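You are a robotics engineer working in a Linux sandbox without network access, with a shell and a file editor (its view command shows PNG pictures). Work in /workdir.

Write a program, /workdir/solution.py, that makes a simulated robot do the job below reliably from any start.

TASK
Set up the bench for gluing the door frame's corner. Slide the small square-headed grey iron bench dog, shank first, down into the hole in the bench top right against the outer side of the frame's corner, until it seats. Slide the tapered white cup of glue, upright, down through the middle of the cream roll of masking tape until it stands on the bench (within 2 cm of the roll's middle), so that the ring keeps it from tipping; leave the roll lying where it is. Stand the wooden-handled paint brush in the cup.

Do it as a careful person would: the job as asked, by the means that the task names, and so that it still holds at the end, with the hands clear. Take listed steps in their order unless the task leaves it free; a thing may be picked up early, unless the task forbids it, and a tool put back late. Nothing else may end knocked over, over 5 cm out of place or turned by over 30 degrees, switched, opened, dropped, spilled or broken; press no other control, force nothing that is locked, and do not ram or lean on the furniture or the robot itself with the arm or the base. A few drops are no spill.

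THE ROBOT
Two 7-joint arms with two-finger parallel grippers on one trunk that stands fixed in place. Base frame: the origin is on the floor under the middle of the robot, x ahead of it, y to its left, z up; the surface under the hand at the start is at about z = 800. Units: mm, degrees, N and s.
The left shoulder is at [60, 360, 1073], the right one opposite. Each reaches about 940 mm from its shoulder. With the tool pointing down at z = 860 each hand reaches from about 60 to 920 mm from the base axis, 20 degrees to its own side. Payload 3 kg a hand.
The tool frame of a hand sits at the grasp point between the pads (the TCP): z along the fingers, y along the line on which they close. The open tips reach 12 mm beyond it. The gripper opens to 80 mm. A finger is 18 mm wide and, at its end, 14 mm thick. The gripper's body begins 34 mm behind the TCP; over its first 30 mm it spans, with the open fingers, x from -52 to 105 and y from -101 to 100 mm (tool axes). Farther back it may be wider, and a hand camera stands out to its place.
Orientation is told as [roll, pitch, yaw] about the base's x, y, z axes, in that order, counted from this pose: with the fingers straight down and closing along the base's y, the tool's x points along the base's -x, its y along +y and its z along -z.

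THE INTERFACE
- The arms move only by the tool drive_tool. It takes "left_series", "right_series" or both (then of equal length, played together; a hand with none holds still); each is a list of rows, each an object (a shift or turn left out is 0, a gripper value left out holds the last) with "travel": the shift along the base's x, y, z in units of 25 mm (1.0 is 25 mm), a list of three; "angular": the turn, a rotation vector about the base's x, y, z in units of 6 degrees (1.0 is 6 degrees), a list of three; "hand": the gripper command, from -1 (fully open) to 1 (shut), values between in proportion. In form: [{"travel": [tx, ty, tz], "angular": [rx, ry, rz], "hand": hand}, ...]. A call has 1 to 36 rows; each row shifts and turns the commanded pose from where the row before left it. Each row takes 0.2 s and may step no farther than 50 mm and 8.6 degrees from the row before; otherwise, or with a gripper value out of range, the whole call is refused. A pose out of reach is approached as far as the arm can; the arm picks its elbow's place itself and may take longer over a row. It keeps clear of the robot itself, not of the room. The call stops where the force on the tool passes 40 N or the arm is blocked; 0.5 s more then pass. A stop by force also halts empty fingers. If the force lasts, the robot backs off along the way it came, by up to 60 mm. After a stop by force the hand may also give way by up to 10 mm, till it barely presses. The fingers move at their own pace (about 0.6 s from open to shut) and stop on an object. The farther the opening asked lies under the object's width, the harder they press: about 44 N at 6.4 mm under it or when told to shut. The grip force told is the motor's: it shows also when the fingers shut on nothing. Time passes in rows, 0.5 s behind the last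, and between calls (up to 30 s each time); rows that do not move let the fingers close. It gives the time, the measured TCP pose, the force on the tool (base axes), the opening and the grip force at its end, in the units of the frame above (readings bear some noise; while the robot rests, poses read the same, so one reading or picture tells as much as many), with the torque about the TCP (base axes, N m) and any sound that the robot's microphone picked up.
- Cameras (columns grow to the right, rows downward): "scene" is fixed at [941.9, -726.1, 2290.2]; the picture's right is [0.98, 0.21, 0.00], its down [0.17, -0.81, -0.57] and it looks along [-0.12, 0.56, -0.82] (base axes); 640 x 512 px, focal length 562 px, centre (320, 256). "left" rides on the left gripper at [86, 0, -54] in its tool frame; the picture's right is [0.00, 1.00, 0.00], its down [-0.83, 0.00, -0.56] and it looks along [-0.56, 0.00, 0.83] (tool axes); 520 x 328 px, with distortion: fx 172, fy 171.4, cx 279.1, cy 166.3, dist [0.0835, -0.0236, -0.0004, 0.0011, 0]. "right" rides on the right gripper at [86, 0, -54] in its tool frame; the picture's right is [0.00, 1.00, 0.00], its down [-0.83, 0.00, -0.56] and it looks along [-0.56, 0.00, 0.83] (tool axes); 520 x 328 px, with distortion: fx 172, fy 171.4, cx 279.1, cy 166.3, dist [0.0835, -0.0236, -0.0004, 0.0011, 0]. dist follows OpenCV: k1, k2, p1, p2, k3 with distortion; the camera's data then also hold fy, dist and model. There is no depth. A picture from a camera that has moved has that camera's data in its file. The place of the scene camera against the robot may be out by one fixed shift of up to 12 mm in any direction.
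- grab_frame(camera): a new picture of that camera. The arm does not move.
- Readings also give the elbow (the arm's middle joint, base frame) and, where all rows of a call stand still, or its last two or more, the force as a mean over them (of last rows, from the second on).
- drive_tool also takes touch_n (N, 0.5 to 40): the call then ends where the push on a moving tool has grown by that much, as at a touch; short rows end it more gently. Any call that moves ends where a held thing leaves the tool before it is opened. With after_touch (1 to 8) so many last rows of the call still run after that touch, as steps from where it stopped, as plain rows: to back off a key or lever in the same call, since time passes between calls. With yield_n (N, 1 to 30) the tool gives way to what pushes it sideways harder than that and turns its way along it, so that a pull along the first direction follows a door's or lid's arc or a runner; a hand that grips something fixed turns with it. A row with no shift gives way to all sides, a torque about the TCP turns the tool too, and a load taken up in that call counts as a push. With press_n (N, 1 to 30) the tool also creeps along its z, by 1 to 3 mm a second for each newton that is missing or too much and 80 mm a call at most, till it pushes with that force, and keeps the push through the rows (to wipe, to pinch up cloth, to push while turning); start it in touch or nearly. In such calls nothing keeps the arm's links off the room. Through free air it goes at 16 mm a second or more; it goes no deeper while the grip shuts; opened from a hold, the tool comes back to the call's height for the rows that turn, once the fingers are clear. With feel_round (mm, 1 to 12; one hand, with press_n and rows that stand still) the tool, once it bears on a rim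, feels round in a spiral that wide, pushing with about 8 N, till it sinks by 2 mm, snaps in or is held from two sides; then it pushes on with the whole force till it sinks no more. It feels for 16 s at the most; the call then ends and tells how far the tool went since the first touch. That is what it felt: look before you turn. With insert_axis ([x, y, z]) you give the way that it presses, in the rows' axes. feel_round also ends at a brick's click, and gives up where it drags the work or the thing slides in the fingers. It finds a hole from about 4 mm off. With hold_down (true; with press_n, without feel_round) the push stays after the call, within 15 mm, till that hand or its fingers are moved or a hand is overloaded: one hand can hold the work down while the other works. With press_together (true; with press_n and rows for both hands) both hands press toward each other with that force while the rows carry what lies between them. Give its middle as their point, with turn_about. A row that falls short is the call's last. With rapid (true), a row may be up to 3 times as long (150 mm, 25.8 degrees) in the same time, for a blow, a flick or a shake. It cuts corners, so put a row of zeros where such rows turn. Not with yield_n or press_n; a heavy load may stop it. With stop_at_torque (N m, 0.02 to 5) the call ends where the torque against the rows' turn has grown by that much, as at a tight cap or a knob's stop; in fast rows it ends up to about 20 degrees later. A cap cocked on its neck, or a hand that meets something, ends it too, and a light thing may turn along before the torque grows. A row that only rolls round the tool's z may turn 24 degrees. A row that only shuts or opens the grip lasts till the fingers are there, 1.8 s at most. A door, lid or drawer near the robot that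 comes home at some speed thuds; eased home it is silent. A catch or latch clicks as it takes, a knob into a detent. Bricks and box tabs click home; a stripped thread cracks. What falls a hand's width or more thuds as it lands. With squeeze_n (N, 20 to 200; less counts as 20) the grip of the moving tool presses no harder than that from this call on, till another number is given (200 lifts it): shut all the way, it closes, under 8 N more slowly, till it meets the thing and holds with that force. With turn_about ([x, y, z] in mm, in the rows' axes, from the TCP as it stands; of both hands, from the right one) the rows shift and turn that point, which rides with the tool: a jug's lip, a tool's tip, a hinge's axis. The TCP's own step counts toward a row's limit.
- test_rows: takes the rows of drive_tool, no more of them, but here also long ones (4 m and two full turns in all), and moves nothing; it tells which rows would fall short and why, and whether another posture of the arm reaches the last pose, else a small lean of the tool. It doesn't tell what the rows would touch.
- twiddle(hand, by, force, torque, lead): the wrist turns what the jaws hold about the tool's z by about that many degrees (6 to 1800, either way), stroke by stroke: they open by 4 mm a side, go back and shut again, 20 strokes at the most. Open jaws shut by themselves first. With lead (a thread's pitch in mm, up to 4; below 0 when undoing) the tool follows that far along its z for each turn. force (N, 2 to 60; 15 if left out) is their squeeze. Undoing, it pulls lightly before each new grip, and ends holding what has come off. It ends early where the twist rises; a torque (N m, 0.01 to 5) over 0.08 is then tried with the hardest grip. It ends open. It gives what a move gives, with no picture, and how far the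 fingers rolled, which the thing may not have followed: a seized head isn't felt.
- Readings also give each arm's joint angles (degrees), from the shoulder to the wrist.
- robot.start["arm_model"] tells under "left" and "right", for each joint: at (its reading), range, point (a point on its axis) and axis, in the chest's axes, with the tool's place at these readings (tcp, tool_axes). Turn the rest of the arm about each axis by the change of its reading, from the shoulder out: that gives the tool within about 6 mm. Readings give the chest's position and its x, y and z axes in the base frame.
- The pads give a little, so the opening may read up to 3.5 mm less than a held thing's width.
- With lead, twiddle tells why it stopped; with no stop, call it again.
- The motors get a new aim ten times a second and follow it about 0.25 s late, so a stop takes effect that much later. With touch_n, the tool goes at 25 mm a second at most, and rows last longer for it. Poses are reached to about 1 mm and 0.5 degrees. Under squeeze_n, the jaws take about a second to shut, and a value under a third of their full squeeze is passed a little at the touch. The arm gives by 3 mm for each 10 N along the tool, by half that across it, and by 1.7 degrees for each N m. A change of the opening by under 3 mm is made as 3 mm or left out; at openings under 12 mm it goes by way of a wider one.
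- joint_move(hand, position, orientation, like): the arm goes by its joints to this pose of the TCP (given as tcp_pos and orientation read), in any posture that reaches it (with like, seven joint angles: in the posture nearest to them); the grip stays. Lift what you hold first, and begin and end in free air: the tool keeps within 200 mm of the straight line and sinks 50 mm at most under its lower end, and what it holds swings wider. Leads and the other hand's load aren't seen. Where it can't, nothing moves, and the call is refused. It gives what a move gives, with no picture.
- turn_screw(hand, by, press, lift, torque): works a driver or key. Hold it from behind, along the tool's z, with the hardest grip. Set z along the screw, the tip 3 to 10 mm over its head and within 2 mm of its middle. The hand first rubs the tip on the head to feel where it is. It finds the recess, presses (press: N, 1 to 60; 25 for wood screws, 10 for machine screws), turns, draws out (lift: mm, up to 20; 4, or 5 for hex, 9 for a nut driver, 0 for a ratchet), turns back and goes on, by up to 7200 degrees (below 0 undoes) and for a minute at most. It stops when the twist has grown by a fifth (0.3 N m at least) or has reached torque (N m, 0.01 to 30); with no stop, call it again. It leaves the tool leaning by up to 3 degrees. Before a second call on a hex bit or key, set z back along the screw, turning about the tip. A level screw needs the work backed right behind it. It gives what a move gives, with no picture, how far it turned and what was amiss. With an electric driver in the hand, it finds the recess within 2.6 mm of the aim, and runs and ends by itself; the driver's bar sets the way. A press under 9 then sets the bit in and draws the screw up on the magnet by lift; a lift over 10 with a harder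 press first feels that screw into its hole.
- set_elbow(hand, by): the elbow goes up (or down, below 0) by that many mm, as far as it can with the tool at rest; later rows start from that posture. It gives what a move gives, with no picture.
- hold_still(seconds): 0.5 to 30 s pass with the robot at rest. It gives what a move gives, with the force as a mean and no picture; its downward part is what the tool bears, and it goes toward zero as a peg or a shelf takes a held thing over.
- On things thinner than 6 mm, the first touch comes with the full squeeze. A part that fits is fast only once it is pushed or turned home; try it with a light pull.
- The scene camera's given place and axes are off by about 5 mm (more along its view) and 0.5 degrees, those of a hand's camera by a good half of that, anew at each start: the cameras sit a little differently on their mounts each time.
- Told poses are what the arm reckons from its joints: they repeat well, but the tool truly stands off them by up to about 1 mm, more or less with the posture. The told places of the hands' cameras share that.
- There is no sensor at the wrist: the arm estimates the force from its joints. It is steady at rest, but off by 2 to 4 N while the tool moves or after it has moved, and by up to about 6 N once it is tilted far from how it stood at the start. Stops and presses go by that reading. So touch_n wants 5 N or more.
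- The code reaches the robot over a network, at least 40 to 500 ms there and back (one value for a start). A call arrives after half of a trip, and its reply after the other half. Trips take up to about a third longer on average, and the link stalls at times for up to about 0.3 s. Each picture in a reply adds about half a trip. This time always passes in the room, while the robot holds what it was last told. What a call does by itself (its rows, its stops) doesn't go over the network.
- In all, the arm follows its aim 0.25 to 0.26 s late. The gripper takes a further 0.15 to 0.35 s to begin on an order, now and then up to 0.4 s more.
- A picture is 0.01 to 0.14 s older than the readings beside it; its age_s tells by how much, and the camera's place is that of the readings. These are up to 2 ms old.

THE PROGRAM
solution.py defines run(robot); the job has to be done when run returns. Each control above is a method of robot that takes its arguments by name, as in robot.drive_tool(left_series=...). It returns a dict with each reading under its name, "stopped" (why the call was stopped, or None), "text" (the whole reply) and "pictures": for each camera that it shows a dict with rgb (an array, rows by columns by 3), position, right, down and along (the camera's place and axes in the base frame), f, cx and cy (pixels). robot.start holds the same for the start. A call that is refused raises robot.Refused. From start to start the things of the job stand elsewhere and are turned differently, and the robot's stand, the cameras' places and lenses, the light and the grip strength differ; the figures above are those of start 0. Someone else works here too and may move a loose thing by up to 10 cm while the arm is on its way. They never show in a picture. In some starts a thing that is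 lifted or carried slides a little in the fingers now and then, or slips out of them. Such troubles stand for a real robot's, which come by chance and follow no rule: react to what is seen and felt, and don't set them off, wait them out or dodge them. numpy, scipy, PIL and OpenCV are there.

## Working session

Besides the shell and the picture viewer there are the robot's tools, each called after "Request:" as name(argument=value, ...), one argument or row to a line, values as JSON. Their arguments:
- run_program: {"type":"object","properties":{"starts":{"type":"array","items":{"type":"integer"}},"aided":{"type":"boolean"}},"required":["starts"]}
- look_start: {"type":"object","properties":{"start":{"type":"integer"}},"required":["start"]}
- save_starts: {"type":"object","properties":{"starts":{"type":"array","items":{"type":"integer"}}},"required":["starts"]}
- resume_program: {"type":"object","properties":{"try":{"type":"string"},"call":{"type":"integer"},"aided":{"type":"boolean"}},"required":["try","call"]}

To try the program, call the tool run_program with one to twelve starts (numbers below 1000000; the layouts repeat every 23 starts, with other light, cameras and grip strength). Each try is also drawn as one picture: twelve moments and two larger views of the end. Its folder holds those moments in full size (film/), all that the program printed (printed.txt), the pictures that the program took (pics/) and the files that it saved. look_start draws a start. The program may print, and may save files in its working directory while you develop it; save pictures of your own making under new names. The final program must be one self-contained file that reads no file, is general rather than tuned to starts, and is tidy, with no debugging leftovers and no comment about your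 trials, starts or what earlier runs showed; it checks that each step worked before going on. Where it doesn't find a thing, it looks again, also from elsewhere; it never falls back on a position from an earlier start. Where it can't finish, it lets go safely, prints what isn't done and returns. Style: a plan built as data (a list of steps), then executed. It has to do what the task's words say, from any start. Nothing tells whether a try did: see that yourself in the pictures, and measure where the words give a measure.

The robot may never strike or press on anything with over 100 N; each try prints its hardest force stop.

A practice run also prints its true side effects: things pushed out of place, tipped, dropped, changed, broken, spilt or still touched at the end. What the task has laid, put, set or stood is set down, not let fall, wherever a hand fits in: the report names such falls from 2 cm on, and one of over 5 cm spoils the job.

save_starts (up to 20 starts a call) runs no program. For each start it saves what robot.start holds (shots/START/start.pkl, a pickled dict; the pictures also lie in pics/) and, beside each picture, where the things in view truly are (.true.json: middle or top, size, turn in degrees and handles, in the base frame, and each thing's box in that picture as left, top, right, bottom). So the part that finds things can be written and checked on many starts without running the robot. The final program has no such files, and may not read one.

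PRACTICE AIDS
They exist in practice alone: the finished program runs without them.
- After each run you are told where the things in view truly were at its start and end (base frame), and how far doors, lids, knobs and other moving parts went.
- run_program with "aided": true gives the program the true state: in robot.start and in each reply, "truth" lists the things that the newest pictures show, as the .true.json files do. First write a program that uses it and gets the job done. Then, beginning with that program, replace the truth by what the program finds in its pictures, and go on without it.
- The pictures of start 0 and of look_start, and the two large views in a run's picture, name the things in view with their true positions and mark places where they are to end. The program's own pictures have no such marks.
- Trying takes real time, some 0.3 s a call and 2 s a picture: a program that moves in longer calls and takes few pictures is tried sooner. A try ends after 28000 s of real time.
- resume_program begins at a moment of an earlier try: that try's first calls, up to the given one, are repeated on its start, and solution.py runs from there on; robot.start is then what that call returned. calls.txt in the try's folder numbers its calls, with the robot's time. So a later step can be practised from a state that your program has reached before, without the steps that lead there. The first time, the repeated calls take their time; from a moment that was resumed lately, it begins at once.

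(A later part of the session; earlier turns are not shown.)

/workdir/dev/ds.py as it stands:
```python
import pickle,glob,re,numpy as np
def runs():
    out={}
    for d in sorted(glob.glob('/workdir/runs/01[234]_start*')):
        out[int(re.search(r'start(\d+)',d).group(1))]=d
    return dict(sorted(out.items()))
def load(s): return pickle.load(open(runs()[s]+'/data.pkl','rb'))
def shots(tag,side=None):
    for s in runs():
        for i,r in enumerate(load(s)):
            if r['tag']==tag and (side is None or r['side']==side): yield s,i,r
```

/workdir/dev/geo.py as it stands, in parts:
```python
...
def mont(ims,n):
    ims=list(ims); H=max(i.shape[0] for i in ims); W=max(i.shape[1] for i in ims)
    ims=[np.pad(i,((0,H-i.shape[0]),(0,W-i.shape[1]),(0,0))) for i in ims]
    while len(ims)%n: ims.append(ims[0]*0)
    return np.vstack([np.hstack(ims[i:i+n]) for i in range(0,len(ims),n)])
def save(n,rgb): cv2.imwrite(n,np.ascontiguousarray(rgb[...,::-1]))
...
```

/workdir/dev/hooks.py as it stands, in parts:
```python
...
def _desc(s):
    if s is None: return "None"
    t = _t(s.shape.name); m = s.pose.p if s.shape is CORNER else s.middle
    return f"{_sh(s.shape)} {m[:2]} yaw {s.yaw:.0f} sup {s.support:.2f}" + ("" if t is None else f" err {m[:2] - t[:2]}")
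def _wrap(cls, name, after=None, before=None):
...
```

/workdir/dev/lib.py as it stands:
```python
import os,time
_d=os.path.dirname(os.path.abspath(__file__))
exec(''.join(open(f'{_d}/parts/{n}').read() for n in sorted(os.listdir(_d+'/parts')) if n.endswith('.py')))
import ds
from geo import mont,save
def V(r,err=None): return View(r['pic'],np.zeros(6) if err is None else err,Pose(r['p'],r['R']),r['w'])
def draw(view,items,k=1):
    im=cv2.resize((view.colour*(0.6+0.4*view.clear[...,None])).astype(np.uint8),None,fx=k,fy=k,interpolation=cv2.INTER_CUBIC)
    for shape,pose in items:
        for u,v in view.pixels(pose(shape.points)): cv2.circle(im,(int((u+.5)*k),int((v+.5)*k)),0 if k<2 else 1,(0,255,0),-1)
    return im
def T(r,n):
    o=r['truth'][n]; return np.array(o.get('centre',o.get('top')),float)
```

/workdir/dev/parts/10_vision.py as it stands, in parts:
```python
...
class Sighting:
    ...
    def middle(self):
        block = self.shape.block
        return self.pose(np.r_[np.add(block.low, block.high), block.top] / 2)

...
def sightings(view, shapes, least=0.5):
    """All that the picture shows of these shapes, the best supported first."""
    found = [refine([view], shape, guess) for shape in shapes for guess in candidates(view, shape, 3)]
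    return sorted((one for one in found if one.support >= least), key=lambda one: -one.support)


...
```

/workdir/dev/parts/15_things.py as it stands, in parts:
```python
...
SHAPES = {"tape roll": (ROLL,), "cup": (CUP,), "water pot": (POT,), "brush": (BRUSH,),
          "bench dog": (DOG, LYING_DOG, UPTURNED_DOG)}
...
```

Request:
run_program(
  starts=[24,25],
  aided=true,
)

```text
start 24: the program ran to its end; ended at 581 s after 365 calls; force stops 0; side effects: none; picture: runs/015_start24/film.png
truly, at the start (base frame, mm): iron bench dog middle [536.0, -276.0, 837.0], turned -17.0 degrees; dog hole top [598.0, -180.0, 760.0], turned -90.0 degrees; glue cup middle [589.0, 156.0, 838.0], turned 80.0 degrees; bench end top [1080.0, 450.0, 800.0], turned -90.0 degrees; paint brush middle [373.0, -4.0, 808.0], turned 135.0 degrees
truly, at the end (base frame, mm): iron bench dog middle [597.0, -180.0, 797.0], turned -1.0 degrees; dog hole top [598.0, -180.0, 760.0], turned -90.0 degrees; glue cup middle [885.0, 202.0, 838.0], turned 82.0 degrees; bench end top [1080.0, 450.0, 800.0], turned -90.0 degrees; paint brush middle [864.0, 226.0, 908.0], turned -49.0 degrees; packing block middle [450.0, 600.0, 820.0], turned -90.0 degrees; packing block middle [300.0, 600.0, 820.0], turned -90.0 degrees; tape measure middle [537.0, -540.0, 833.0], turned -90.0 degrees
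CORNER [ 598.  -180.7] yaw -0 sup 0.97 err [-0.  -0.7] [0.2 0.1 2.5 0.  0.1 0.1]
[53] cal left CORNER [ 598.2 -181.1] yaw -0 sup 0.97 err [ 0.2 -1.1] [ 1.5 -1.2 -5.3  0.1  0.  -0. ]
[120] confirm None #16
[162] confirm None #22
[187] confirm DOG [ 535.7 -277. ] yaw -16 sup 1.00 err [-0.3 -1. ] #25
[187] plan right grip 0 yaw -16 swing 16 tip 0.0 to [ 598.  -180.7  760. ] q [  5.  14.   4. 133.   6.  45.  20.] 0.1s
[203] picked w 27.9 f 43 sup 1.00 held err [ 0.1 -0.3 -0.4] tilt 0 #27
[207] carried held err [ 0.8 -0.4  0.1] tilt 1 [  8.  18.  10. 120.   1.  53.  18.]
[231] dog_is_seated True #29
[246] confirm ROLL [882.4 208.1] yaw 0 sup 0.74 err [ 0.4 -0.9] #31
[268] confirm None #36
[290] confirm CUP [925.7 277.6] yaw -0 sup 0.67 err [336.7 121.6] #41
[290] plan left grip 2 yaw 60 swing 0 tip 0.0 to [882.4 208.1 800. ] q [  9.  64.  -4.  53. -16.  49.  78.] 1.9s
stand the cup in the tape roll: the cup has moved
[313] confirm ROLL [882.5 208. ] yaw 0 sup 0.67 err [ 0.5 -1. ] #44
[338] confirm None #49
[364] confirm None #55
[393] confirm None #61
[424] confirm None #67
[440] confirm CUP [591.  155.2] yaw -0 sup 0.95 err [ 2.  -0.8] #70
[440] plan left grip 0 yaw 60 swing 0 tip 0.0 to [882.5 208.  800. ] q [ 12.  16.   8. 136.  -2.  20.  81.] 0.5s
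[456] picked w 3.8 f 43 sup 0.95 held err [ 0.4 -0.6 -1. ] tilt 1 #72
[461] carried held err [ 0.2 -0.4 -0.4] tilt 1 [ 6. 54.  6. 61. -2. 58. 69.]
[462] regarded held err [-0.2 -0.8  1.6] tilt 1 #73
[469] lowered dz 2.2 [ 0.1 -0.3  2.1] held err [ 0.4 -1.   1.8] tilt 1
[483] cup_stands True #75
[494] confirm BRUSH [376.4  -7.6] yaw 135 sup 0.94 err [ 3.4 -3.6] #77
[494] plan left grip 0 yaw 135 swing 0 tip 90 to [884.2 205.  807. ] q [ 27.  29.  21. 121. -13.  48.  12.] 0.1s
stand the brush in the cup: the brush has moved
[516] confirm BRUSH [410.5  45.3] yaw 128 sup 0.92 err [ 3.5 -4.7] #80
[516] plan left grip 0 yaw 128 swing 0 tip 90 to [884.2 205.  807. ] q [ 24.  26.  19. 124. -15.  47.   2.] 0.1s
[533] picked w 23.3 f 43 sup 0.85 held err [ 1.6 -3.1  0.4] tilt 0 #82
[541] carried held err [-0.7  0.1  3. ] tilt 90 [  -7.   42.   17.   79.   89.   39. -117.]
[542] regarded held err [-2.1  3.3 -2. ] tilt 90 #83
[552] lowered dz -5.6 [0.1 0.4 0.3] held err [-2.1  2.8 -2.1] tilt 93
[574] brush_stands True #85
Done: the dog is seated, the cup stands in the roll and the brush in the cup.
iron bench dog [597.0, -180.0, 797.0] tilt 0; glue cup [885.0, 202.0, 838.0] tilt 0; paint brush [864.0, 226.0, 908.0] tilt 111;

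start 25: the program ran to its end; ended at 2288 s after 1382 calls; force stops 0; side effects: none; picture: runs/015_start25/film.png
truly, at the start (base frame, mm): iron bench dog middle [502.0, -207.0, 837.0], turned -65.0 degrees; dog hole top [598.0, -80.0, 760.0], turned -90.0 degrees; glue cup middle [496.0, 149.0, 838.0], turned -40.0 degrees; bench end top [1080.0, 550.0, 800.0], turned -90.0 degrees; paint brush middle [544.0, 465.0, 808.0], turned 34.0 degrees; masking tape middle [690.0, 305.0, 812.0], turned -90.0 degrees; tape measure middle [537.0, -440.0, 833.0], turned -90.0 degrees
truly, at the end (base frame, mm): iron bench dog middle [598.0, -80.0, 797.0], turned -90.0 degrees; dog hole top [598.0, -80.0, 760.0], turned -90.0 degrees; glue cup middle [692.0, 304.0, 838.0], turned -38.0 degrees; bench end top [1080.0, 550.0, 800.0], turned -90.0 degrees; paint brush middle [691.0, 336.0, 908.0], turned -88.0 degrees; packing block middle [450.0, 700.0, 820.0], turned -90.0 degrees; packing block middle [300.0, 700.0, 820.0], turned -90.0 degrees; tape measure middle [537.0, -440.0, 833.0], turned -90.0 degrees
rm None #316
seat the bench dog in the hole: the right hand cannot reach there
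[1832] confirm None #322
[1867] confirm None #328
[1894] confirm None #333
[1928] confirm None #339
[1952] confirm None #344
[1987] confirm DOG [ 501.8 -206.6] yaw 25 sup 1.00 err [-0.2  0.4] #348
[1987] plan right grip 0 yaw 25 swing -25 tip 0.0 to [597.9 -79.4 760. ] q [ 10.  12.   9. 135.  -4.  45.  -2.] 0.1s
[2002] picked w 27.8 f 42 sup 1.00 held err [ 0.3  0.5 -0.5] tilt 0 #350
[2003] STOP [ 513.7 -184.6  893.7] stopped in row 5 (right hand): the held thing left the tool; the comma
seat the bench dog in the hole: the right hand was stopped in row 5 (right hand): the held thing left the tool; the commanded pose is now the measured one
[2016] confirm DOG [ 501.8 -211.1] yaw 31 sup 1.00 err [-0.2  0.9] #352
[2016] plan right grip 0 yaw 31 swing -31 tip 0.0 to [597.9 -79.4 760. ] q [ 10.  12.   9. 135.  -6.  45.  -7.] 0.1s
[2032] picked w 27.8 f 42 sup 1.00 held err [ 0.4  1.1 -0.5] tilt 0 #354
[2036] carried held err [0.5 0.3 0.4] tilt 0 [ 16.  24.  12. 112.   1.  55.  27.]
[2059] dog_is_seated True #356
[2076] confirm ROLL [690.3 304. ] yaw -0 sup 0.61 err [ 0.3 -1. ] #358
[2084] confirm CUP [498.1 148.8] yaw 0 sup 0.93 err [ 2.1 -0.2] #360
[2084] plan left grip 0 yaw 0 swing 0 tip 0.0 to [690.3 304.  800. ] q [ 10.   9.  11. 145.  14.  24.   8.] 0.2s
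[2098] picked w 4.8 f 42 sup 1.00 held err [-0.  -0.2 -0.5] tilt 1 #362
[2102] carried held err [ 0.7 -0.2  1.9] tilt 1 [  3.  25.  -3. 108.  13.  47.  -9.]
[2103] regarded held err [0.1 0.3 1.5] tilt 1 #363
[2110] lowered dz 2.9 [0.6 1.6 1.3] held err [-0.2 -0.2  2.4] tilt 1
[2119] cup_stands True #365
[2128] confirm BRUSH [540.4 461.3] yaw 34 sup 0.87 err [-3.6 -3.7] #367
[2128] plan left grip 1 yaw 34 swing 60 tip 90 to [692.2 303.3 807. ] q [  -6.   15.   -4.  148.   -5.   12. -151.] 0.5s
[2147] picked w 23.0 f 42 sup 0.91 held err [-1.9 -2.3  0.4] tilt 0 #369
[2154] carried held err [-0.4  0.1  2.5] tilt 90 [ -28.   29.   15.  102.   74.   90. -130.]
[2156] regarded held err [-0.4  1.8 -1.3] tilt 90 #370
[2166] lowered dz -8.3 [ 0.7  1.6 -0.7] held err [-0.9  0.7 -4.8] tilt 89
[2187] brush_stands False #372
[2196] confirm None #374
stand the brush in the cup: the brush is nowhere to be seen
[2282] brush_stands True #387
Done: the dog is seated, the cup stands in the roll and the brush in the cup.
iron bench dog [598.0, -80.0, 797.0] tilt 0; glue cup [692.0, 304.0, 838.0] tilt 0; paint brush [691.0, 336.0, 908.0] tilt 111;
```

View /workdir/runs/015_start24/film.png

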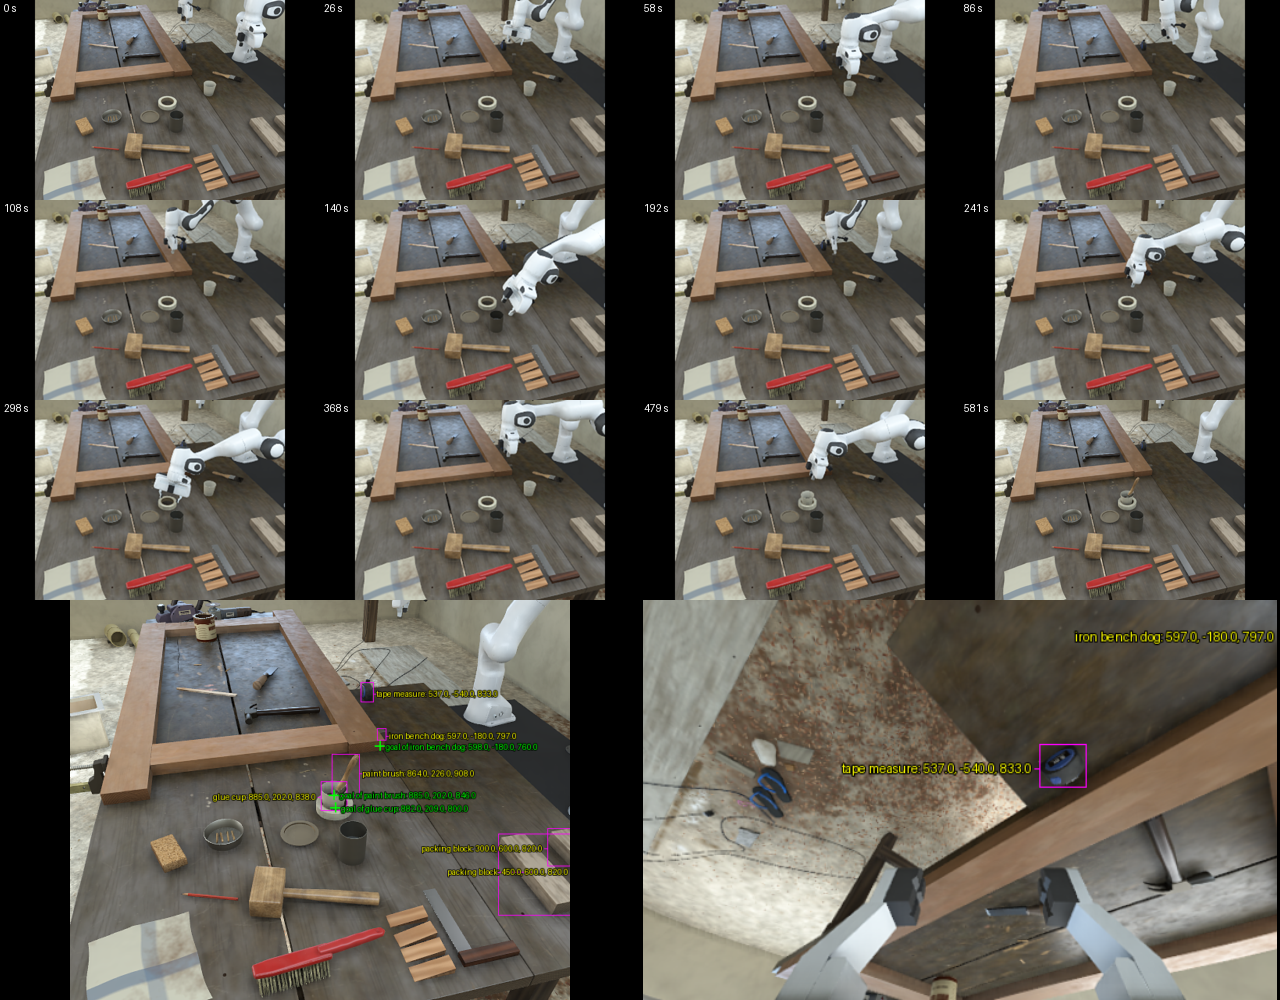

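```bash
cd /workdir; head -8 runs/015_start24/printed.txt; echo; head -40 runs/015_start25/printed.txt | cut -c1-220
```

```text
[29] cal right CORNER [ 598.  -180.7] yaw -0 sup 0.97 err [-0.  -0.7] [0.2 0.1 2.5 0.  0.1 0.1]
[53] cal left CORNER [ 598.2 -181.1] yaw -0 sup 0.97 err [ 0.2 -1.1] [ 1.5 -1.2 -5.3  0.1  0.  -0. ]
[120] confirm None #16
[162] confirm None #22
[187] confirm DOG [ 535.7 -277. ] yaw -16 sup 1.00 err [-0.3 -1. ] #25
[187] plan right grip 0 yaw -16 swing 16 tip 0.0 to [ 598.  -180.7  760. ] q [  5.  14.   4. 133.   6.  45.  20.] 0.1s
[203] picked w 27.9 f 43 sup 1.00 held err [ 0.1 -0.3 -0.4] tilt 0 #27
[207] carried held err [ 0.8 -0.4  0.1] tilt 1 [  8.  18.  10. 120.   1.  53.  18.]

[27] cal right CORNER [597.9 -79.4] yaw -0 sup 0.93 err [-0.1  0.6] [ 2.6  1.7 -2.5 -0.2  0.  -0.1]
[52] cal left CORNER [598.3 -80.8] yaw 0 sup 0.98 err [ 0.3 -0.8] [-4.6  1.7 -0.1  0.  -0.2 -0. ]
[118] confirm None #16
[150] confirm None #22
[173] confirm None #27
[201] confirm None #31
[227] confirm None #36
seat the bench dog in the hole: the right hand cannot reach there
[266] confirm None #42
[300] confirm None #48
[324] confirm None #53
[357] confirm None #59
[385] confirm None #64
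seat the bench dog in the hole: the right hand cannot reach there
[425] confirm None #70
[458] confirm None #76
[482] confirm None #81
[521] confirm None #87
[551] confirm None #92
[576] confirm None #96
seat the bench dog in the hole: the left hand cannot reach there
[612] confirm None #102
[645] confirm None #108
[669] confirm None #113
[702] confirm None #119
[725] confirm None #124
seat the bench dog in the hole: the left hand cannot reach there
[769] confirm None #131
[812] confirm None #138
[838] confirm None #143
seat the bench dog in the hole: the right hand cannot reach there
[879] confirm None #149
[912] confirm None #155
[935] confirm None #160
[968] confirm None #166
[991] confirm None #171
seat the bench dog in the hole: the right hand cannot reach there
[1030] confirm None #177
[1064] confirm None #183
[1087] confirm None #188
```

```bash
cd /workdir/dev; cat > t6.py <<'E'
from lib import *
import pickle,sys
np.set_printoptions(precision=0,suppress=True,linewidth=200)
D=pickle.load(open(sys.argv[1]+'/data.pkl','rb'))
names=sys.argv[4:] 
ims=[]
for i in range(int(sys.argv[2]),int(sys.argv[3])):
    r=D[i]; v=V(r,r['err']); items=[]
    print(i,r['tag'],r['side'],r['p'],end=': ')
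    for n in names or SHAPES:
        for s in sightings(v,SHAPES[n]):
            k=next(k for k,x in globals().items() if x is s.shape and k.isupper())
            print(k,s.middle[:2],f'{s.support:.2f}',end='; '); items.append((s.shape,s.pose))
    print()
    im=draw(v,items); cv2.putText(im,str(i),(5,20),0,0.6,(255,255,0),2); ims.append(im)
save('a.png',mont(ims,3))
E
grep -n "def mont" -A8 geo.py; grep -n "def save" -A3 geo.py; python3 t6.py ../runs/015_start25 7 16
```

```text
24:def mont(ims,n):
25-    ims=list(ims); H=max(i.shape[0] for i in ims); W=max(i.shape[1] for i in ims)
26-    ims=[np.pad(i,((0,H-i.shape[0]),(0,W-i.shape[1]),(0,0))) for i in ims]
27-    while len(ims)%n: ims.append(ims[0]*0)
28-    return np.vstack([np.hstack(ims[i:i+n]) for i in range(0,len(ims),n)])
29-def save(n,rgb): cv2.imwrite(n,np.ascontiguousarray(rgb[...,::-1]))
30-def grid(im,step):
31-    im=im.copy()
32-    for a in range(0,max(im.shape),step):
29:def save(n,rgb): cv2.imwrite(n,np.ascontiguousarray(rgb[...,::-1]))
30-def grid(im,step):
31-    im=im.copy()
32-    for a in range(0,max(im.shape),step):
7 carry_out/survey/look_out left [ 720.  330. 1080.]: ROLL [690. 304.] 0.96; POT [893. 522.] 0.56; DOG [ 996. -115.] 0.50; 
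8 carry_out/survey/look_out left [ 500.  420. 1080.]: ROLL [692. 305.] 0.97; CUP [498. 146.] 0.85; CUP [643. 326.] 0.55; CUP [660. 327.] 0.50; BRUSH [542. 462.] 0.92; DOG [466. 576.] 0.72; LYING_DOG [451. 600.] 0.60; DOG [430. 576.] 0.50; DOG [611.  35.] 0.50; LYING_DOG [451. 600.] 0.50; 
9 carry_out/survey/look_out left [ 499.  100. 1081.]: CUP [498. 150.] 0.81; POT [494. 143.] 0.88; BRUSH [542. 466.] 0.62; DOG [ 504. -207.] 1.00; DOG [736. -11.] 0.61; 
10 carry_out/survey/look_out right [ 520.  -59. 1080.]: ROLL [693. 309.] 0.85; CUP [495. 151.] 0.85; DOG [ 501. -206.] 1.00; DOG [ 556. -459.] 0.56; DOG [ 491. -458.] 0.54; 
11 carry_out/survey/look_out right [ 520. -330. 1080.]: DOG [ 503. -206.] 1.00; DOG [ 557. -516.] 0.72; LYING_DOG [ 817. -357.] 0.69; DOG [ 557. -687.] 0.50; 
12 find/confirm/look_at left [463. 522. 963.]: ROLL [692. 303.] 0.54; CUP [608. 357.] 0.63; BRUSH [540. 462.] 0.72; DOG [421. 582.] 0.61; 
13 find/confirm/look_at left [419. 636. 962.]: CUP [596. 388.] 0.63; BRUSH [541. 461.] 0.93; DOG [413. 603.] 0.69; DOG [323. 611.] 0.68; LYING_DOG [488. 445.] 0.51; DOG [443. 603.] 0.50; 
14 find/confirm/look_at left [411. 604. 963.]: CUP [594. 378.] 0.63; BRUSH [542. 461.] 0.90; BRUSH [500. 442.] 0.53; DOG [412. 597.] 0.72; DOG [322. 605.] 0.67; UPTURNED_DOG [446. 593.] 0.58; DOG [528. 544.] 0.53; 
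15 find/confirm/look_at left [409. 542. 963.]: BRUSH [542. 461.] 0.78; DOG [411. 585.] 0.69; DOG [321. 593.] 0.50; 
```

View /workdir/dev/a.png

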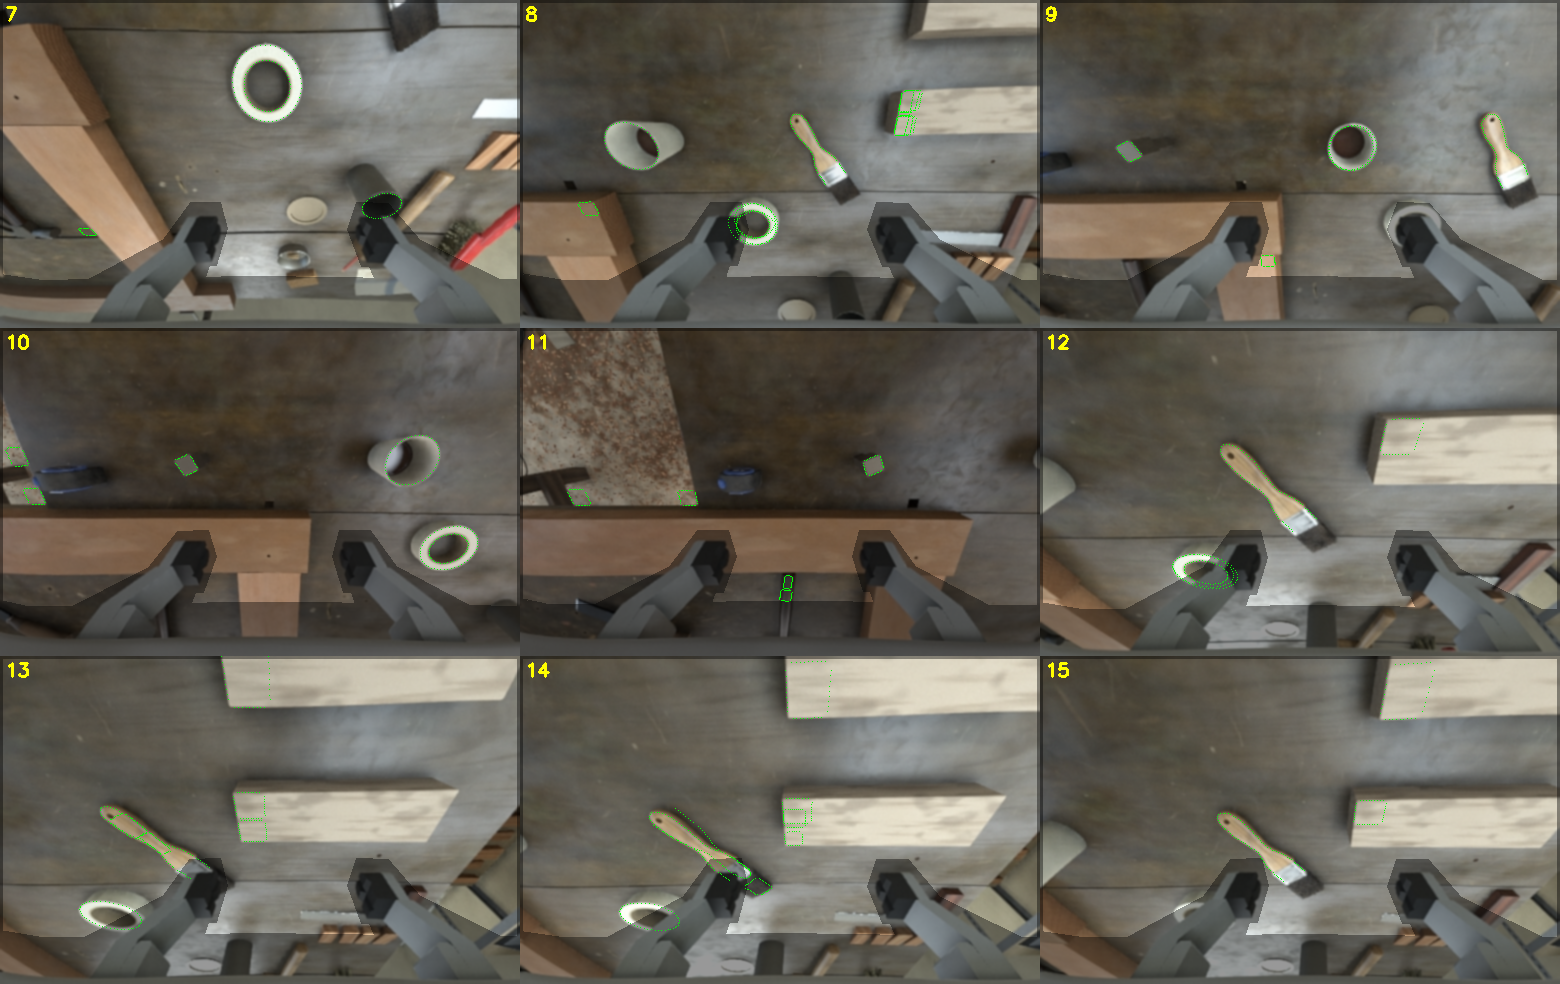

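```bash
cd /workdir/dev; cat > t7.py <<'E'
from lib import *
import pickle,sys
np.set_printoptions(precision=0,suppress=True,linewidth=200)
ims=[]
for run,idx in (('015_start24',(83,84,85)),('015_start25',(370,371,372))):
    D=pickle.load(open(f'../runs/{run}/data.pkl','rb'))
    for i in idx:
        r=D[i]; v=V(r,r['err']); im=np.array(r['pic']['rgb']).copy(); cv2.putText(im,str(i),(5,20),0,0.6,(255,255,0),2); ims.append(im)
    for i in range(idx[0]-11,idx[-1]+1): print(i,D[i]['tag'],T(D[i],'glue cup'),T(D[i],'masking tape'),T(D[i],'paint brush'))
save('a.png',mont(ims,3))
E
python3 t7.py
```

```text
72 carry_out/stand_cup/pick_up [589. 156. 838.] [882. 209. 812.] [373.  -4. 808.]
73 run/carry_out/stand_cup [881. 209. 892.] [882. 209. 812.] [373.  -4. 808.]
74 carry_out/cup_stands/look_at [883. 207. 838.] [882. 209. 812.] [373.  -4. 808.]
75 carry_out/cup_stands/look_at [883. 207. 838.] [882. 209. 812.] [373.  -4. 808.]
76 find/confirm/look_at [883. 207. 838.] [882. 209. 812.] [373.  -4. 808.]
77 find/confirm/look_at [883. 207. 838.] [882. 209. 812.] [373.  -4. 808.]
78 carry_out/stand_brush/pick_up [883. 207. 838.] [882. 209. 812.] [407.  50. 808.]
79 find/confirm/look_at [883. 207. 838.] [882. 209. 812.] [407.  50. 808.]
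80 find/confirm/look_at [883. 207. 838.] [882. 209. 812.] [407.  50. 808.]
81 carry_out/stand_brush/pick_up [883. 207. 838.] [882. 209. 812.] [407.  50. 808.]
82 carry_out/stand_brush/pick_up [883. 207. 838.] [882. 209. 812.] [407.  50. 808.]
83 run/carry_out/stand_brush [883. 207. 838.] [882. 209. 812.] [ 884.  206. 1010.]
84 carry_out/brush_stands/look_at [885. 202. 838.] [883. 207. 812.] [864. 226. 908.]
85 carry_out/brush_stands/look_at [885. 202. 838.] [883. 207. 812.] [864. 226. 908.]
359 find/confirm/look_at [496. 149. 838.] [690. 305. 812.] [544. 465. 808.]
360 find/confirm/look_at [496. 149. 838.] [690. 305. 812.] [544. 465. 808.]
361 carry_out/stand_cup/pick_up [496. 149. 838.] [690. 305. 812.] [544. 465. 808.]
362 carry_out/stand_cup/pick_up [496. 149. 838.] [690. 305. 812.] [544. 465. 808.]
363 run/carry_out/stand_cup [690. 304. 888.] [690. 305. 812.] [544. 465. 808.]
364 carry_out/cup_stands/look_at [690. 304. 838.] [690. 305. 812.] [544. 465. 808.]
365 carry_out/cup_stands/look_at [690. 304. 838.] [690. 305. 812.] [544. 465. 808.]
366 find/confirm/look_at [690. 304. 838.] [690. 305. 812.] [544. 465. 808.]
367 find/confirm/look_at [690. 304. 838.] [690. 305. 812.] [544. 465. 808.]
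368 carry_out/stand_brush/pick_up [690. 304. 838.] [690. 305. 812.] [544. 465. 808.]
369 carry_out/stand_brush/pick_up [690. 304. 838.] [690. 305. 812.] [544. 465. 808.]
370 run/carry_out/stand_brush [690. 304. 838.] [690. 305. 812.] [ 692.  303. 1011.]
371 carry_out/brush_stands/look_at [692. 304. 838.] [690. 305. 812.] [691. 336. 908.]
372 carry_out/brush_stands/look_at [692. 304. 838.] [690. 305. 812.] [691. 336. 908.]
```

View /workdir/dev/a.png

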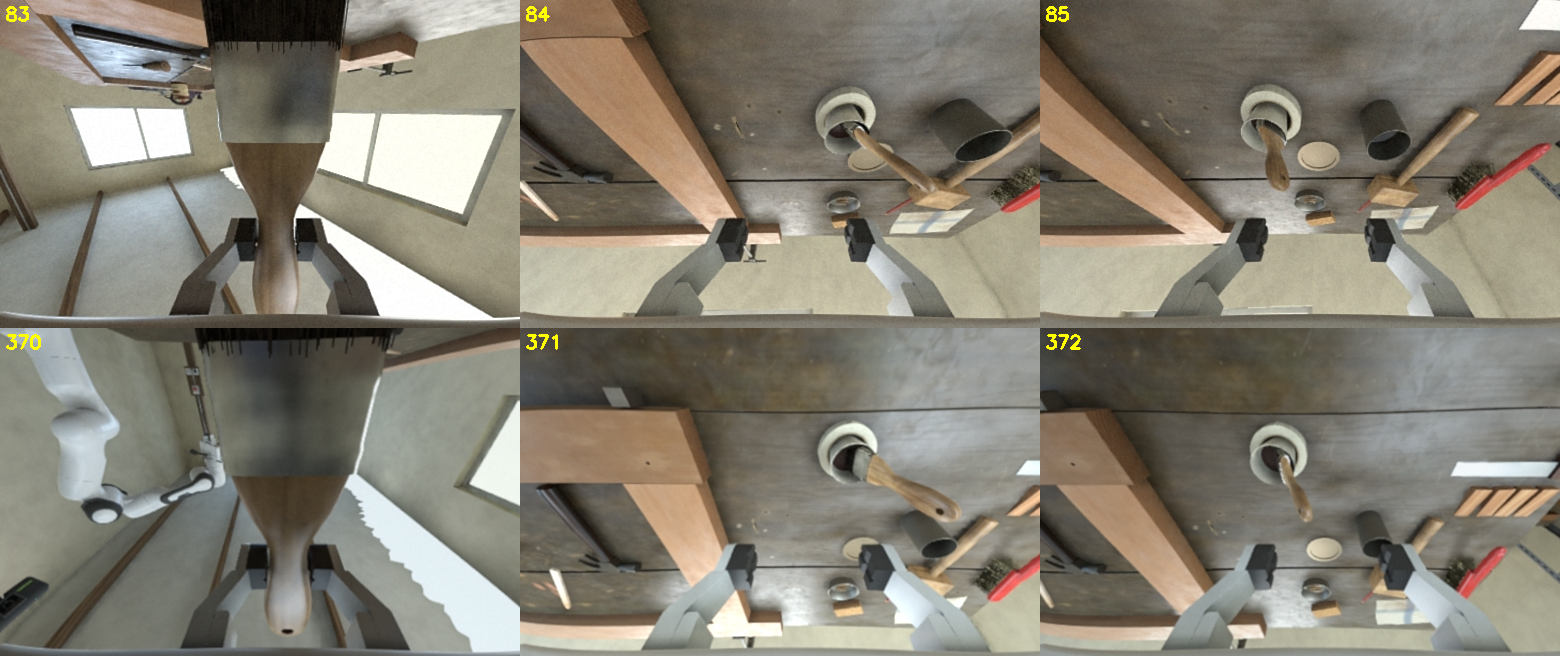

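```bash
cd /workdir/dev; cat dims3.py | head -50; python3 -c "
import ds,pickle
for s in (24,33,37,46):
    print(s,[(i,r['tag'],r['side'][0]) for i,r in enumerate(ds.load(s))])
e=pickle.load(open('err.pkl','rb')); print(type(e),list(e)[:4])
print(ds.load(46)[-1]['truth']['paint brush'])
"
```

```text
from dims import *
np.set_printoptions(precision=2,suppress=True,linewidth=200)
ERR=pickle.load(open('err.pkl','rb')); O=[]
for s in ds.runs():
    D=ds.load(s)
    R=[r for r in D if r['tag']=='tape']; d=T(R[-1],'masking tape'); R=[r for r in R if norm(T(r,'masking tape')-d)<1]
    R2=[r for r in D if r['tag']=='survey' and r['side']=='left'][:1]; h=T(R2[-1],'dog hole')
    views=[V(r) for r in R+R2]
    v,m,u=gfit(views,lambda v:[(range(len(R)),TAPE,on_bench(*d[:2]+v[:2])),([len(R)],CORNER,on_bench(*h[:2]))],[0,0],[.5,.5]); ERR[s,'left']=v[:6]
    R2=[r for r in D if r['tag']=='cup']; c=T(R2[-1],'glue cup'); o=[]
    for r in R2:
        w=V(r,v[:6]); pose=on_bench(*T(r,'glue cup')[:2]); best=[]
        rad=CUP.points*[1,1,0]/38; facing=np.sum((w.camera.p-pose(CUP.points))*(rad-.15*Z),1)>0
        pose=refine([w],CUP,pose).pose
        f,a,seen,g=nearest_edges(w,CUP,pose,3); px=w.pixels(pose(CUP.points)); k=np.sum((w.pixels(pose(CUP.points+rad))-px)*a,1)
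        dr=np.sum((f-px)*a,1)/k
        o.append([np.median(dr[g&~facing]),np.median(dr[g&facing]) if (g&facing).any() else np.nan,*(pose.p[:2]-T(r,'glue cup')[:2])])
    print(s,v,round(m,2),round(u,2),np.ravel(o))
pickle.dump(ERR,open('err.pkl','wb'))
24 [(0, 'survey', 'r'), (1, 'survey', 'r'), (2, 'hole', 'r'), (3, 'hole', 'r'), (4, 'hole', 'r'), (5, 'dog', 'r'), (6, 'dog', 'r'), (7, 'dogpre', 'r'), (8, 'dogpre', 'r'), (9, 'dogat', 'r'), (10, 'doghand', 'r'), (11, 'fallen', 'r'), (12, 'fallen', 'r'), (13, 'fallensurvey', 'r'), (14, 'survey', 'l'), (15, 'survey', 'l'), (16, 'survey', 'l'), (17, 'tape', 'l'), (18, 'tape', 'l'), (19, 'tape', 'l'), (20, 'cup', 'l'), (21, 'cup', 'l'), (22, 'brush', 'l')]
33 [(0, 'survey', 'r'), (1, 'survey', 'r'), (2, 'hole', 'r'), (3, 'hole', 'r'), (4, 'hole', 'r'), (5, 'dog', 'r'), (6, 'dog', 'r'), (7, 'dogpre', 'r'), (8, 'dogpre', 'r'), (9, 'dogat', 'r'), (10, 'doghand', 'r'), (11, 'fallen', 'r'), (12, 'fallen', 'r'), (13, 'fallensurvey', 'r'), (14, 'survey', 'l'), (15, 'survey', 'l'), (16, 'survey', 'l'), (17, 'tape', 'l'), (18, 'tape', 'l'), (19, 'tape', 'l'), (20, 'cup', 'l'), (21, 'cup', 'l'), (22, 'brush', 'l')]
37 [(0, 'survey', 'r'), (1, 'survey', 'r'), (2, 'hole', 'r'), (3, 'hole', 'r'), (4, 'hole', 'r'), (5, 'dog', 'r'), (6, 'dog', 'r'), (7, 'dogpre', 'r'), (8, 'dogpre', 'r'), (9, 'dogat', 'r'), (10, 'doghand', 'r'), (11, 'fallen', 'r'), (12, 'fallen', 'r'), (13, 'fallensurvey', 'r'), (14, 'survey', 'l'), (15, 'survey', 'l'), (16, 'survey', 'l'), (17, 'tape', 'l'), (18, 'tape', 'l'), (19, 'tape', 'l'), (20, 'cup', 'l'), (21, 'cup', 'l'), (22, 'brush', 'l')]
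46 [(0, 'survey', 'r'), (1, 'survey', 'r'), (2, 'hole', 'r'), (3, 'hole', 'r'), (4, 'hole', 'r'), (5, 'dog', 'r'), (6, 'dog', 'r'), (7, 'dogpre', 'r'), (8, 'dogpre', 'r'), (9, 'dogat', 'r'), (10, 'doghand', 'r'), (11, 'fallen', 'r'), (12, 'fallen', 'r'), (13, 'fallensurvey', 'r'), (14, 'survey', 'l'), (15, 'survey', 'l'), (16, 'survey', 'l'), (17, 'tape', 'l'), (18, 'tape', 'l'), (19, 'tape', 'l'), (20, 'cup', 'l'), (21, 'cup', 'l'), (22, 'brush', 'l')]
<class 'dict'> [(24, 'right'), (25, 'right'), (26, 'right'), (27, 'right')]
{'name': 'paint brush', 'centre': [452.0, 206.0, 808.0], 'size': [220.0, 51.0, 17.0], 'yaw': 174.0, 'tilt': 0, 'foot_top_z': [800.0, 817.0], 'handles': [[516.0, 199.0, 808.0]]}
```

```bash
cd /workdir/dev; cat ev.py; python3 -c "
import pickle
e=pickle.load(open('ev.pkl','rb')); print(type(e),len(e)); print(e[:3] if isinstance(e,list) else list(e.items())[:3])"
```

```text
from lib import *
import pickle,sys
from multiprocessing import Pool
cv2.setNumThreads(1)
ERR=pickle.load(open('err.pkl','rb'))
def true_place(r,sh):
    t=r['truth']
    if sh is POT: return T(r,'dog hole')[:2]+[292,600] if 'dog hole' in t else None
    if sh is CORNER: return T(r,'dog hole')[:2] if 'dog hole' in t else None
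    if sh in(DOG,LYING_DOG,UPTURNED_DOG):
        o=t['iron bench dog']
        if {0:DOG,90:LYING_DOG,180:UPTURNED_DOG}.get(o['tilt']) is not sh or r['tag']=='doghand': return None
        return np.array(o['centre'][:2])
    n={CUP:'glue cup',ROLL:'masking tape',BRUSH:'paint brush',POT:'brush water pot'}[sh]
    return T(r,n)[:2] if n in t else None
SH=[CORNER,DOG,LYING_DOG,UPTURNED_DOG,CUP,ROLL,BRUSH,POT]
def centre(s): return s.pose([{LYING_DOG:20,BRUSH:39}.get(s.shape,0),0,0])[:2]
def use(r,sh):
    if sh is CORNER: return r['tag'] in('survey','hole','fallensurvey')
    if sh in(DOG,LYING_DOG,UPTURNED_DOG): return r['side']=='right' and r['tag'] in('survey','dog','fallen','fallensurvey')
    return r['tag'] in('survey','fallensurvey') or r['side']=='left'
def one(a):
    s,which=a; out=[]
    for i,r in enumerate(ds.load(s)):
        for k in which:
            sh=SH[k]
            if not use(r,sh): continue
            v=V(r,None if sh is CORNER else ERR[s,r['side']]); tp=true_place(r,sh)
            vis=False
            if tp is not None:
                P=np.r_[tp,800]+sh.points*[.5 if sh in(BRUSH,LYING_DOG) else 1,1,1]; vis=sample(v.clear,v.pixels(P)[None]).mean()>.95 and norm(tp-v.camera.p[:2])<1.3*(v.camera.p[2]-800)
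            S=sightings(v,[sh],0.3)
            out.append((s,i,r['tag'],k,vis,[(x.support,None if tp is None else norm(centre(x)-tp),x.pose.p,x.yaw) for x in S]))
    return out
if __name__=='__main__':
    which=[int(a) for a in sys.argv[1:]] or range(8)
    with Pool(2) as p: R=sum(p.map(one,[(s,which) for s in ds.runs()]),[])
    pickle.dump(R,open('ev.pkl','wb'))
    for k in which:
        rows=[r for r in R if r[3]==k]; tol=14 if k in(0,7) else 8
        good=[(max([c[0] for c in r[5] if c[1] is not None and c[1]<tol],default=0),r[0],r[1]) for r in rows if r[4]]
        bad=[(c[0],r[0],r[1]) for r in rows for c in r[5] if c[1] is None or c[1]>=tol]
        f=lambda L:' '.join(f'{a:.2f}@{b}/{c}' for a,b,c in L)
        print(SH[k].name,len(good),'median',np.median([g[0] for g in good]).round(2),'\n  worst true',f(sorted(good)[:10]),'\n  best false',f(sorted(bad)[::-1][:10]), 'n>.6:',sum(b[0]>.6 for b in bad))
<class 'list'> 1786
[(24, 0, 'survey', 0, np.False_, [(np.float64(0.9555555555555556), np.float64(1.2691190283511795), array([ 599.25908264, -179.84070779,  800.        ]), np.float64(-0.08852458389888163)), (np.float64(0.5575396825396824), np.float64(588.1746030774867), array([ 325.90612846, -701.45401406,  800.        ]), np.float64(0.5367371578043464)), (np.float64(0.4989495798319328), np.float64(18.132428946310743), array([ 579.86758168, -179.98037181,  800.        ]), np.float64(0.09908428955738578))]), (24, 0, 'survey', 1, np.True_, [(np.float64(1.0), np.float64(0.21175515840556255), array([ 536.18699627, -276.09936116,  800.        ]), np.float64(-16.525959523156423)), (np.float64(0.6521739130434783), np.float64(425.3270126632625), array([ 340.24135137, -653.59981354,  800.        ]), np.float64(14.296303263441555)), (np.float64(0.5277777777777778), np.float64(320.7104947350696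), array([ 557.69540649, -595.97582842,  800.        ]), np.float64(-1.7203052431353894))]), (24, 0, 'survey', 2, False, [(np.float64(0.4172619047619048), None, array([621.71876456, -61.17094822, 800.        ]), np.float64(-98.52790578629303)), (np.float64(0.4107142857142857), None, array([ 577.91791616, -642.39709477,  800.        ]), np.float64(88.21878628469499)), (np.float64(0.38809523809523805), None, array([ 552.42685839, -268.10566314,  800.        ]), np.float64(73.339573788984))])]
```

```bash
cd /workdir/dev; python3 t6.py ../runs/015_start24 7 12 cup "tape roll" "water pot"; cp a.png b.png; python3 t6.py ../runs/015_start24 30 42 cup "tape roll"
```

```text
7 carry_out/survey/look_out left [ 720.  330. 1080.]: CUP [928. 304.] 0.60; ROLL [884. 206.] 0.99; POT [893. 419.] 0.85; POT [589. 197.] 0.52; 
8 carry_out/survey/look_out left [ 500.  420. 1081.]: CUP [591. 151.] 0.81; 
9 carry_out/survey/look_out left [ 500.  100. 1080.]: CUP [593. 155.] 0.94; 
10 carry_out/survey/look_out right [ 520.  -59. 1080.]: CUP [592. 157.] 0.88; 
11 carry_out/survey/look_out right [ 520. -330. 1079.]: 
30 find/confirm/look_at left [849. 152. 934.]: CUP [835. 191.] 0.60; CUP [903. 231.] 0.56; ROLL [882. 208.] 0.90; 
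31 find/confirm/look_at left [848. 264. 932.]: CUP [835. 230.] 0.60; CUP [904. 287.] 0.50; ROLL [882. 208.] 0.71; 
32 find/confirm/look_at left [893. 249. 958.]: CUP [853. 221.] 0.98; CUP [927. 283.] 0.75; ROLL [882. 208.] 0.62; 
33 find/confirm/look_at left [819. 276. 958.]: CUP [831. 228.] 0.98; CUP [903. 295.] 0.62; CUP [925. 354.] 0.58; ROLL [882. 207.] 0.77; 
34 find/confirm/look_at left [829. 228. 962.]: CUP [925. 277.] 1.00; ROLL [883. 208.] 0.72; 
35 find/confirm/look_at left [890. 223. 958.]: CUP [853. 213.] 1.00; CUP [927. 268.] 0.62; CUP [1024.   80.] 0.56; ROLL [882. 208.] 0.94; 
36 find/confirm/look_at left [818. 268. 958.]: CUP [902. 292.] 0.60; ROLL [882. 208.] 0.82; 
37 stand_cup/find/look_out left [ 720.  330. 1080.]: CUP [927. 305.] 0.71; ROLL [883. 206.] 0.97; 
38 find/confirm/look_at left [892. 251. 959.]: CUP [853. 221.] 0.98; CUP [926. 283.] 0.67; ROLL [882. 208.] 0.88; 
39 find/confirm/look_at left [819. 277. 958.]: CUP [831. 229.] 1.00; CUP [899. 294.] 0.58; ROLL [882. 207.] 0.81; 
40 find/confirm/look_at left [828. 229. 963.]: CUP [926. 278.] 1.00; CUP [837. 217.] 0.58; ROLL [883. 208.] 0.79; 
41 find/confirm/look_at left [891. 223. 958.]: CUP [853. 213.] 1.00; CUP [926. 274.] 0.71; ROLL [882. 208.] 0.86; 
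```

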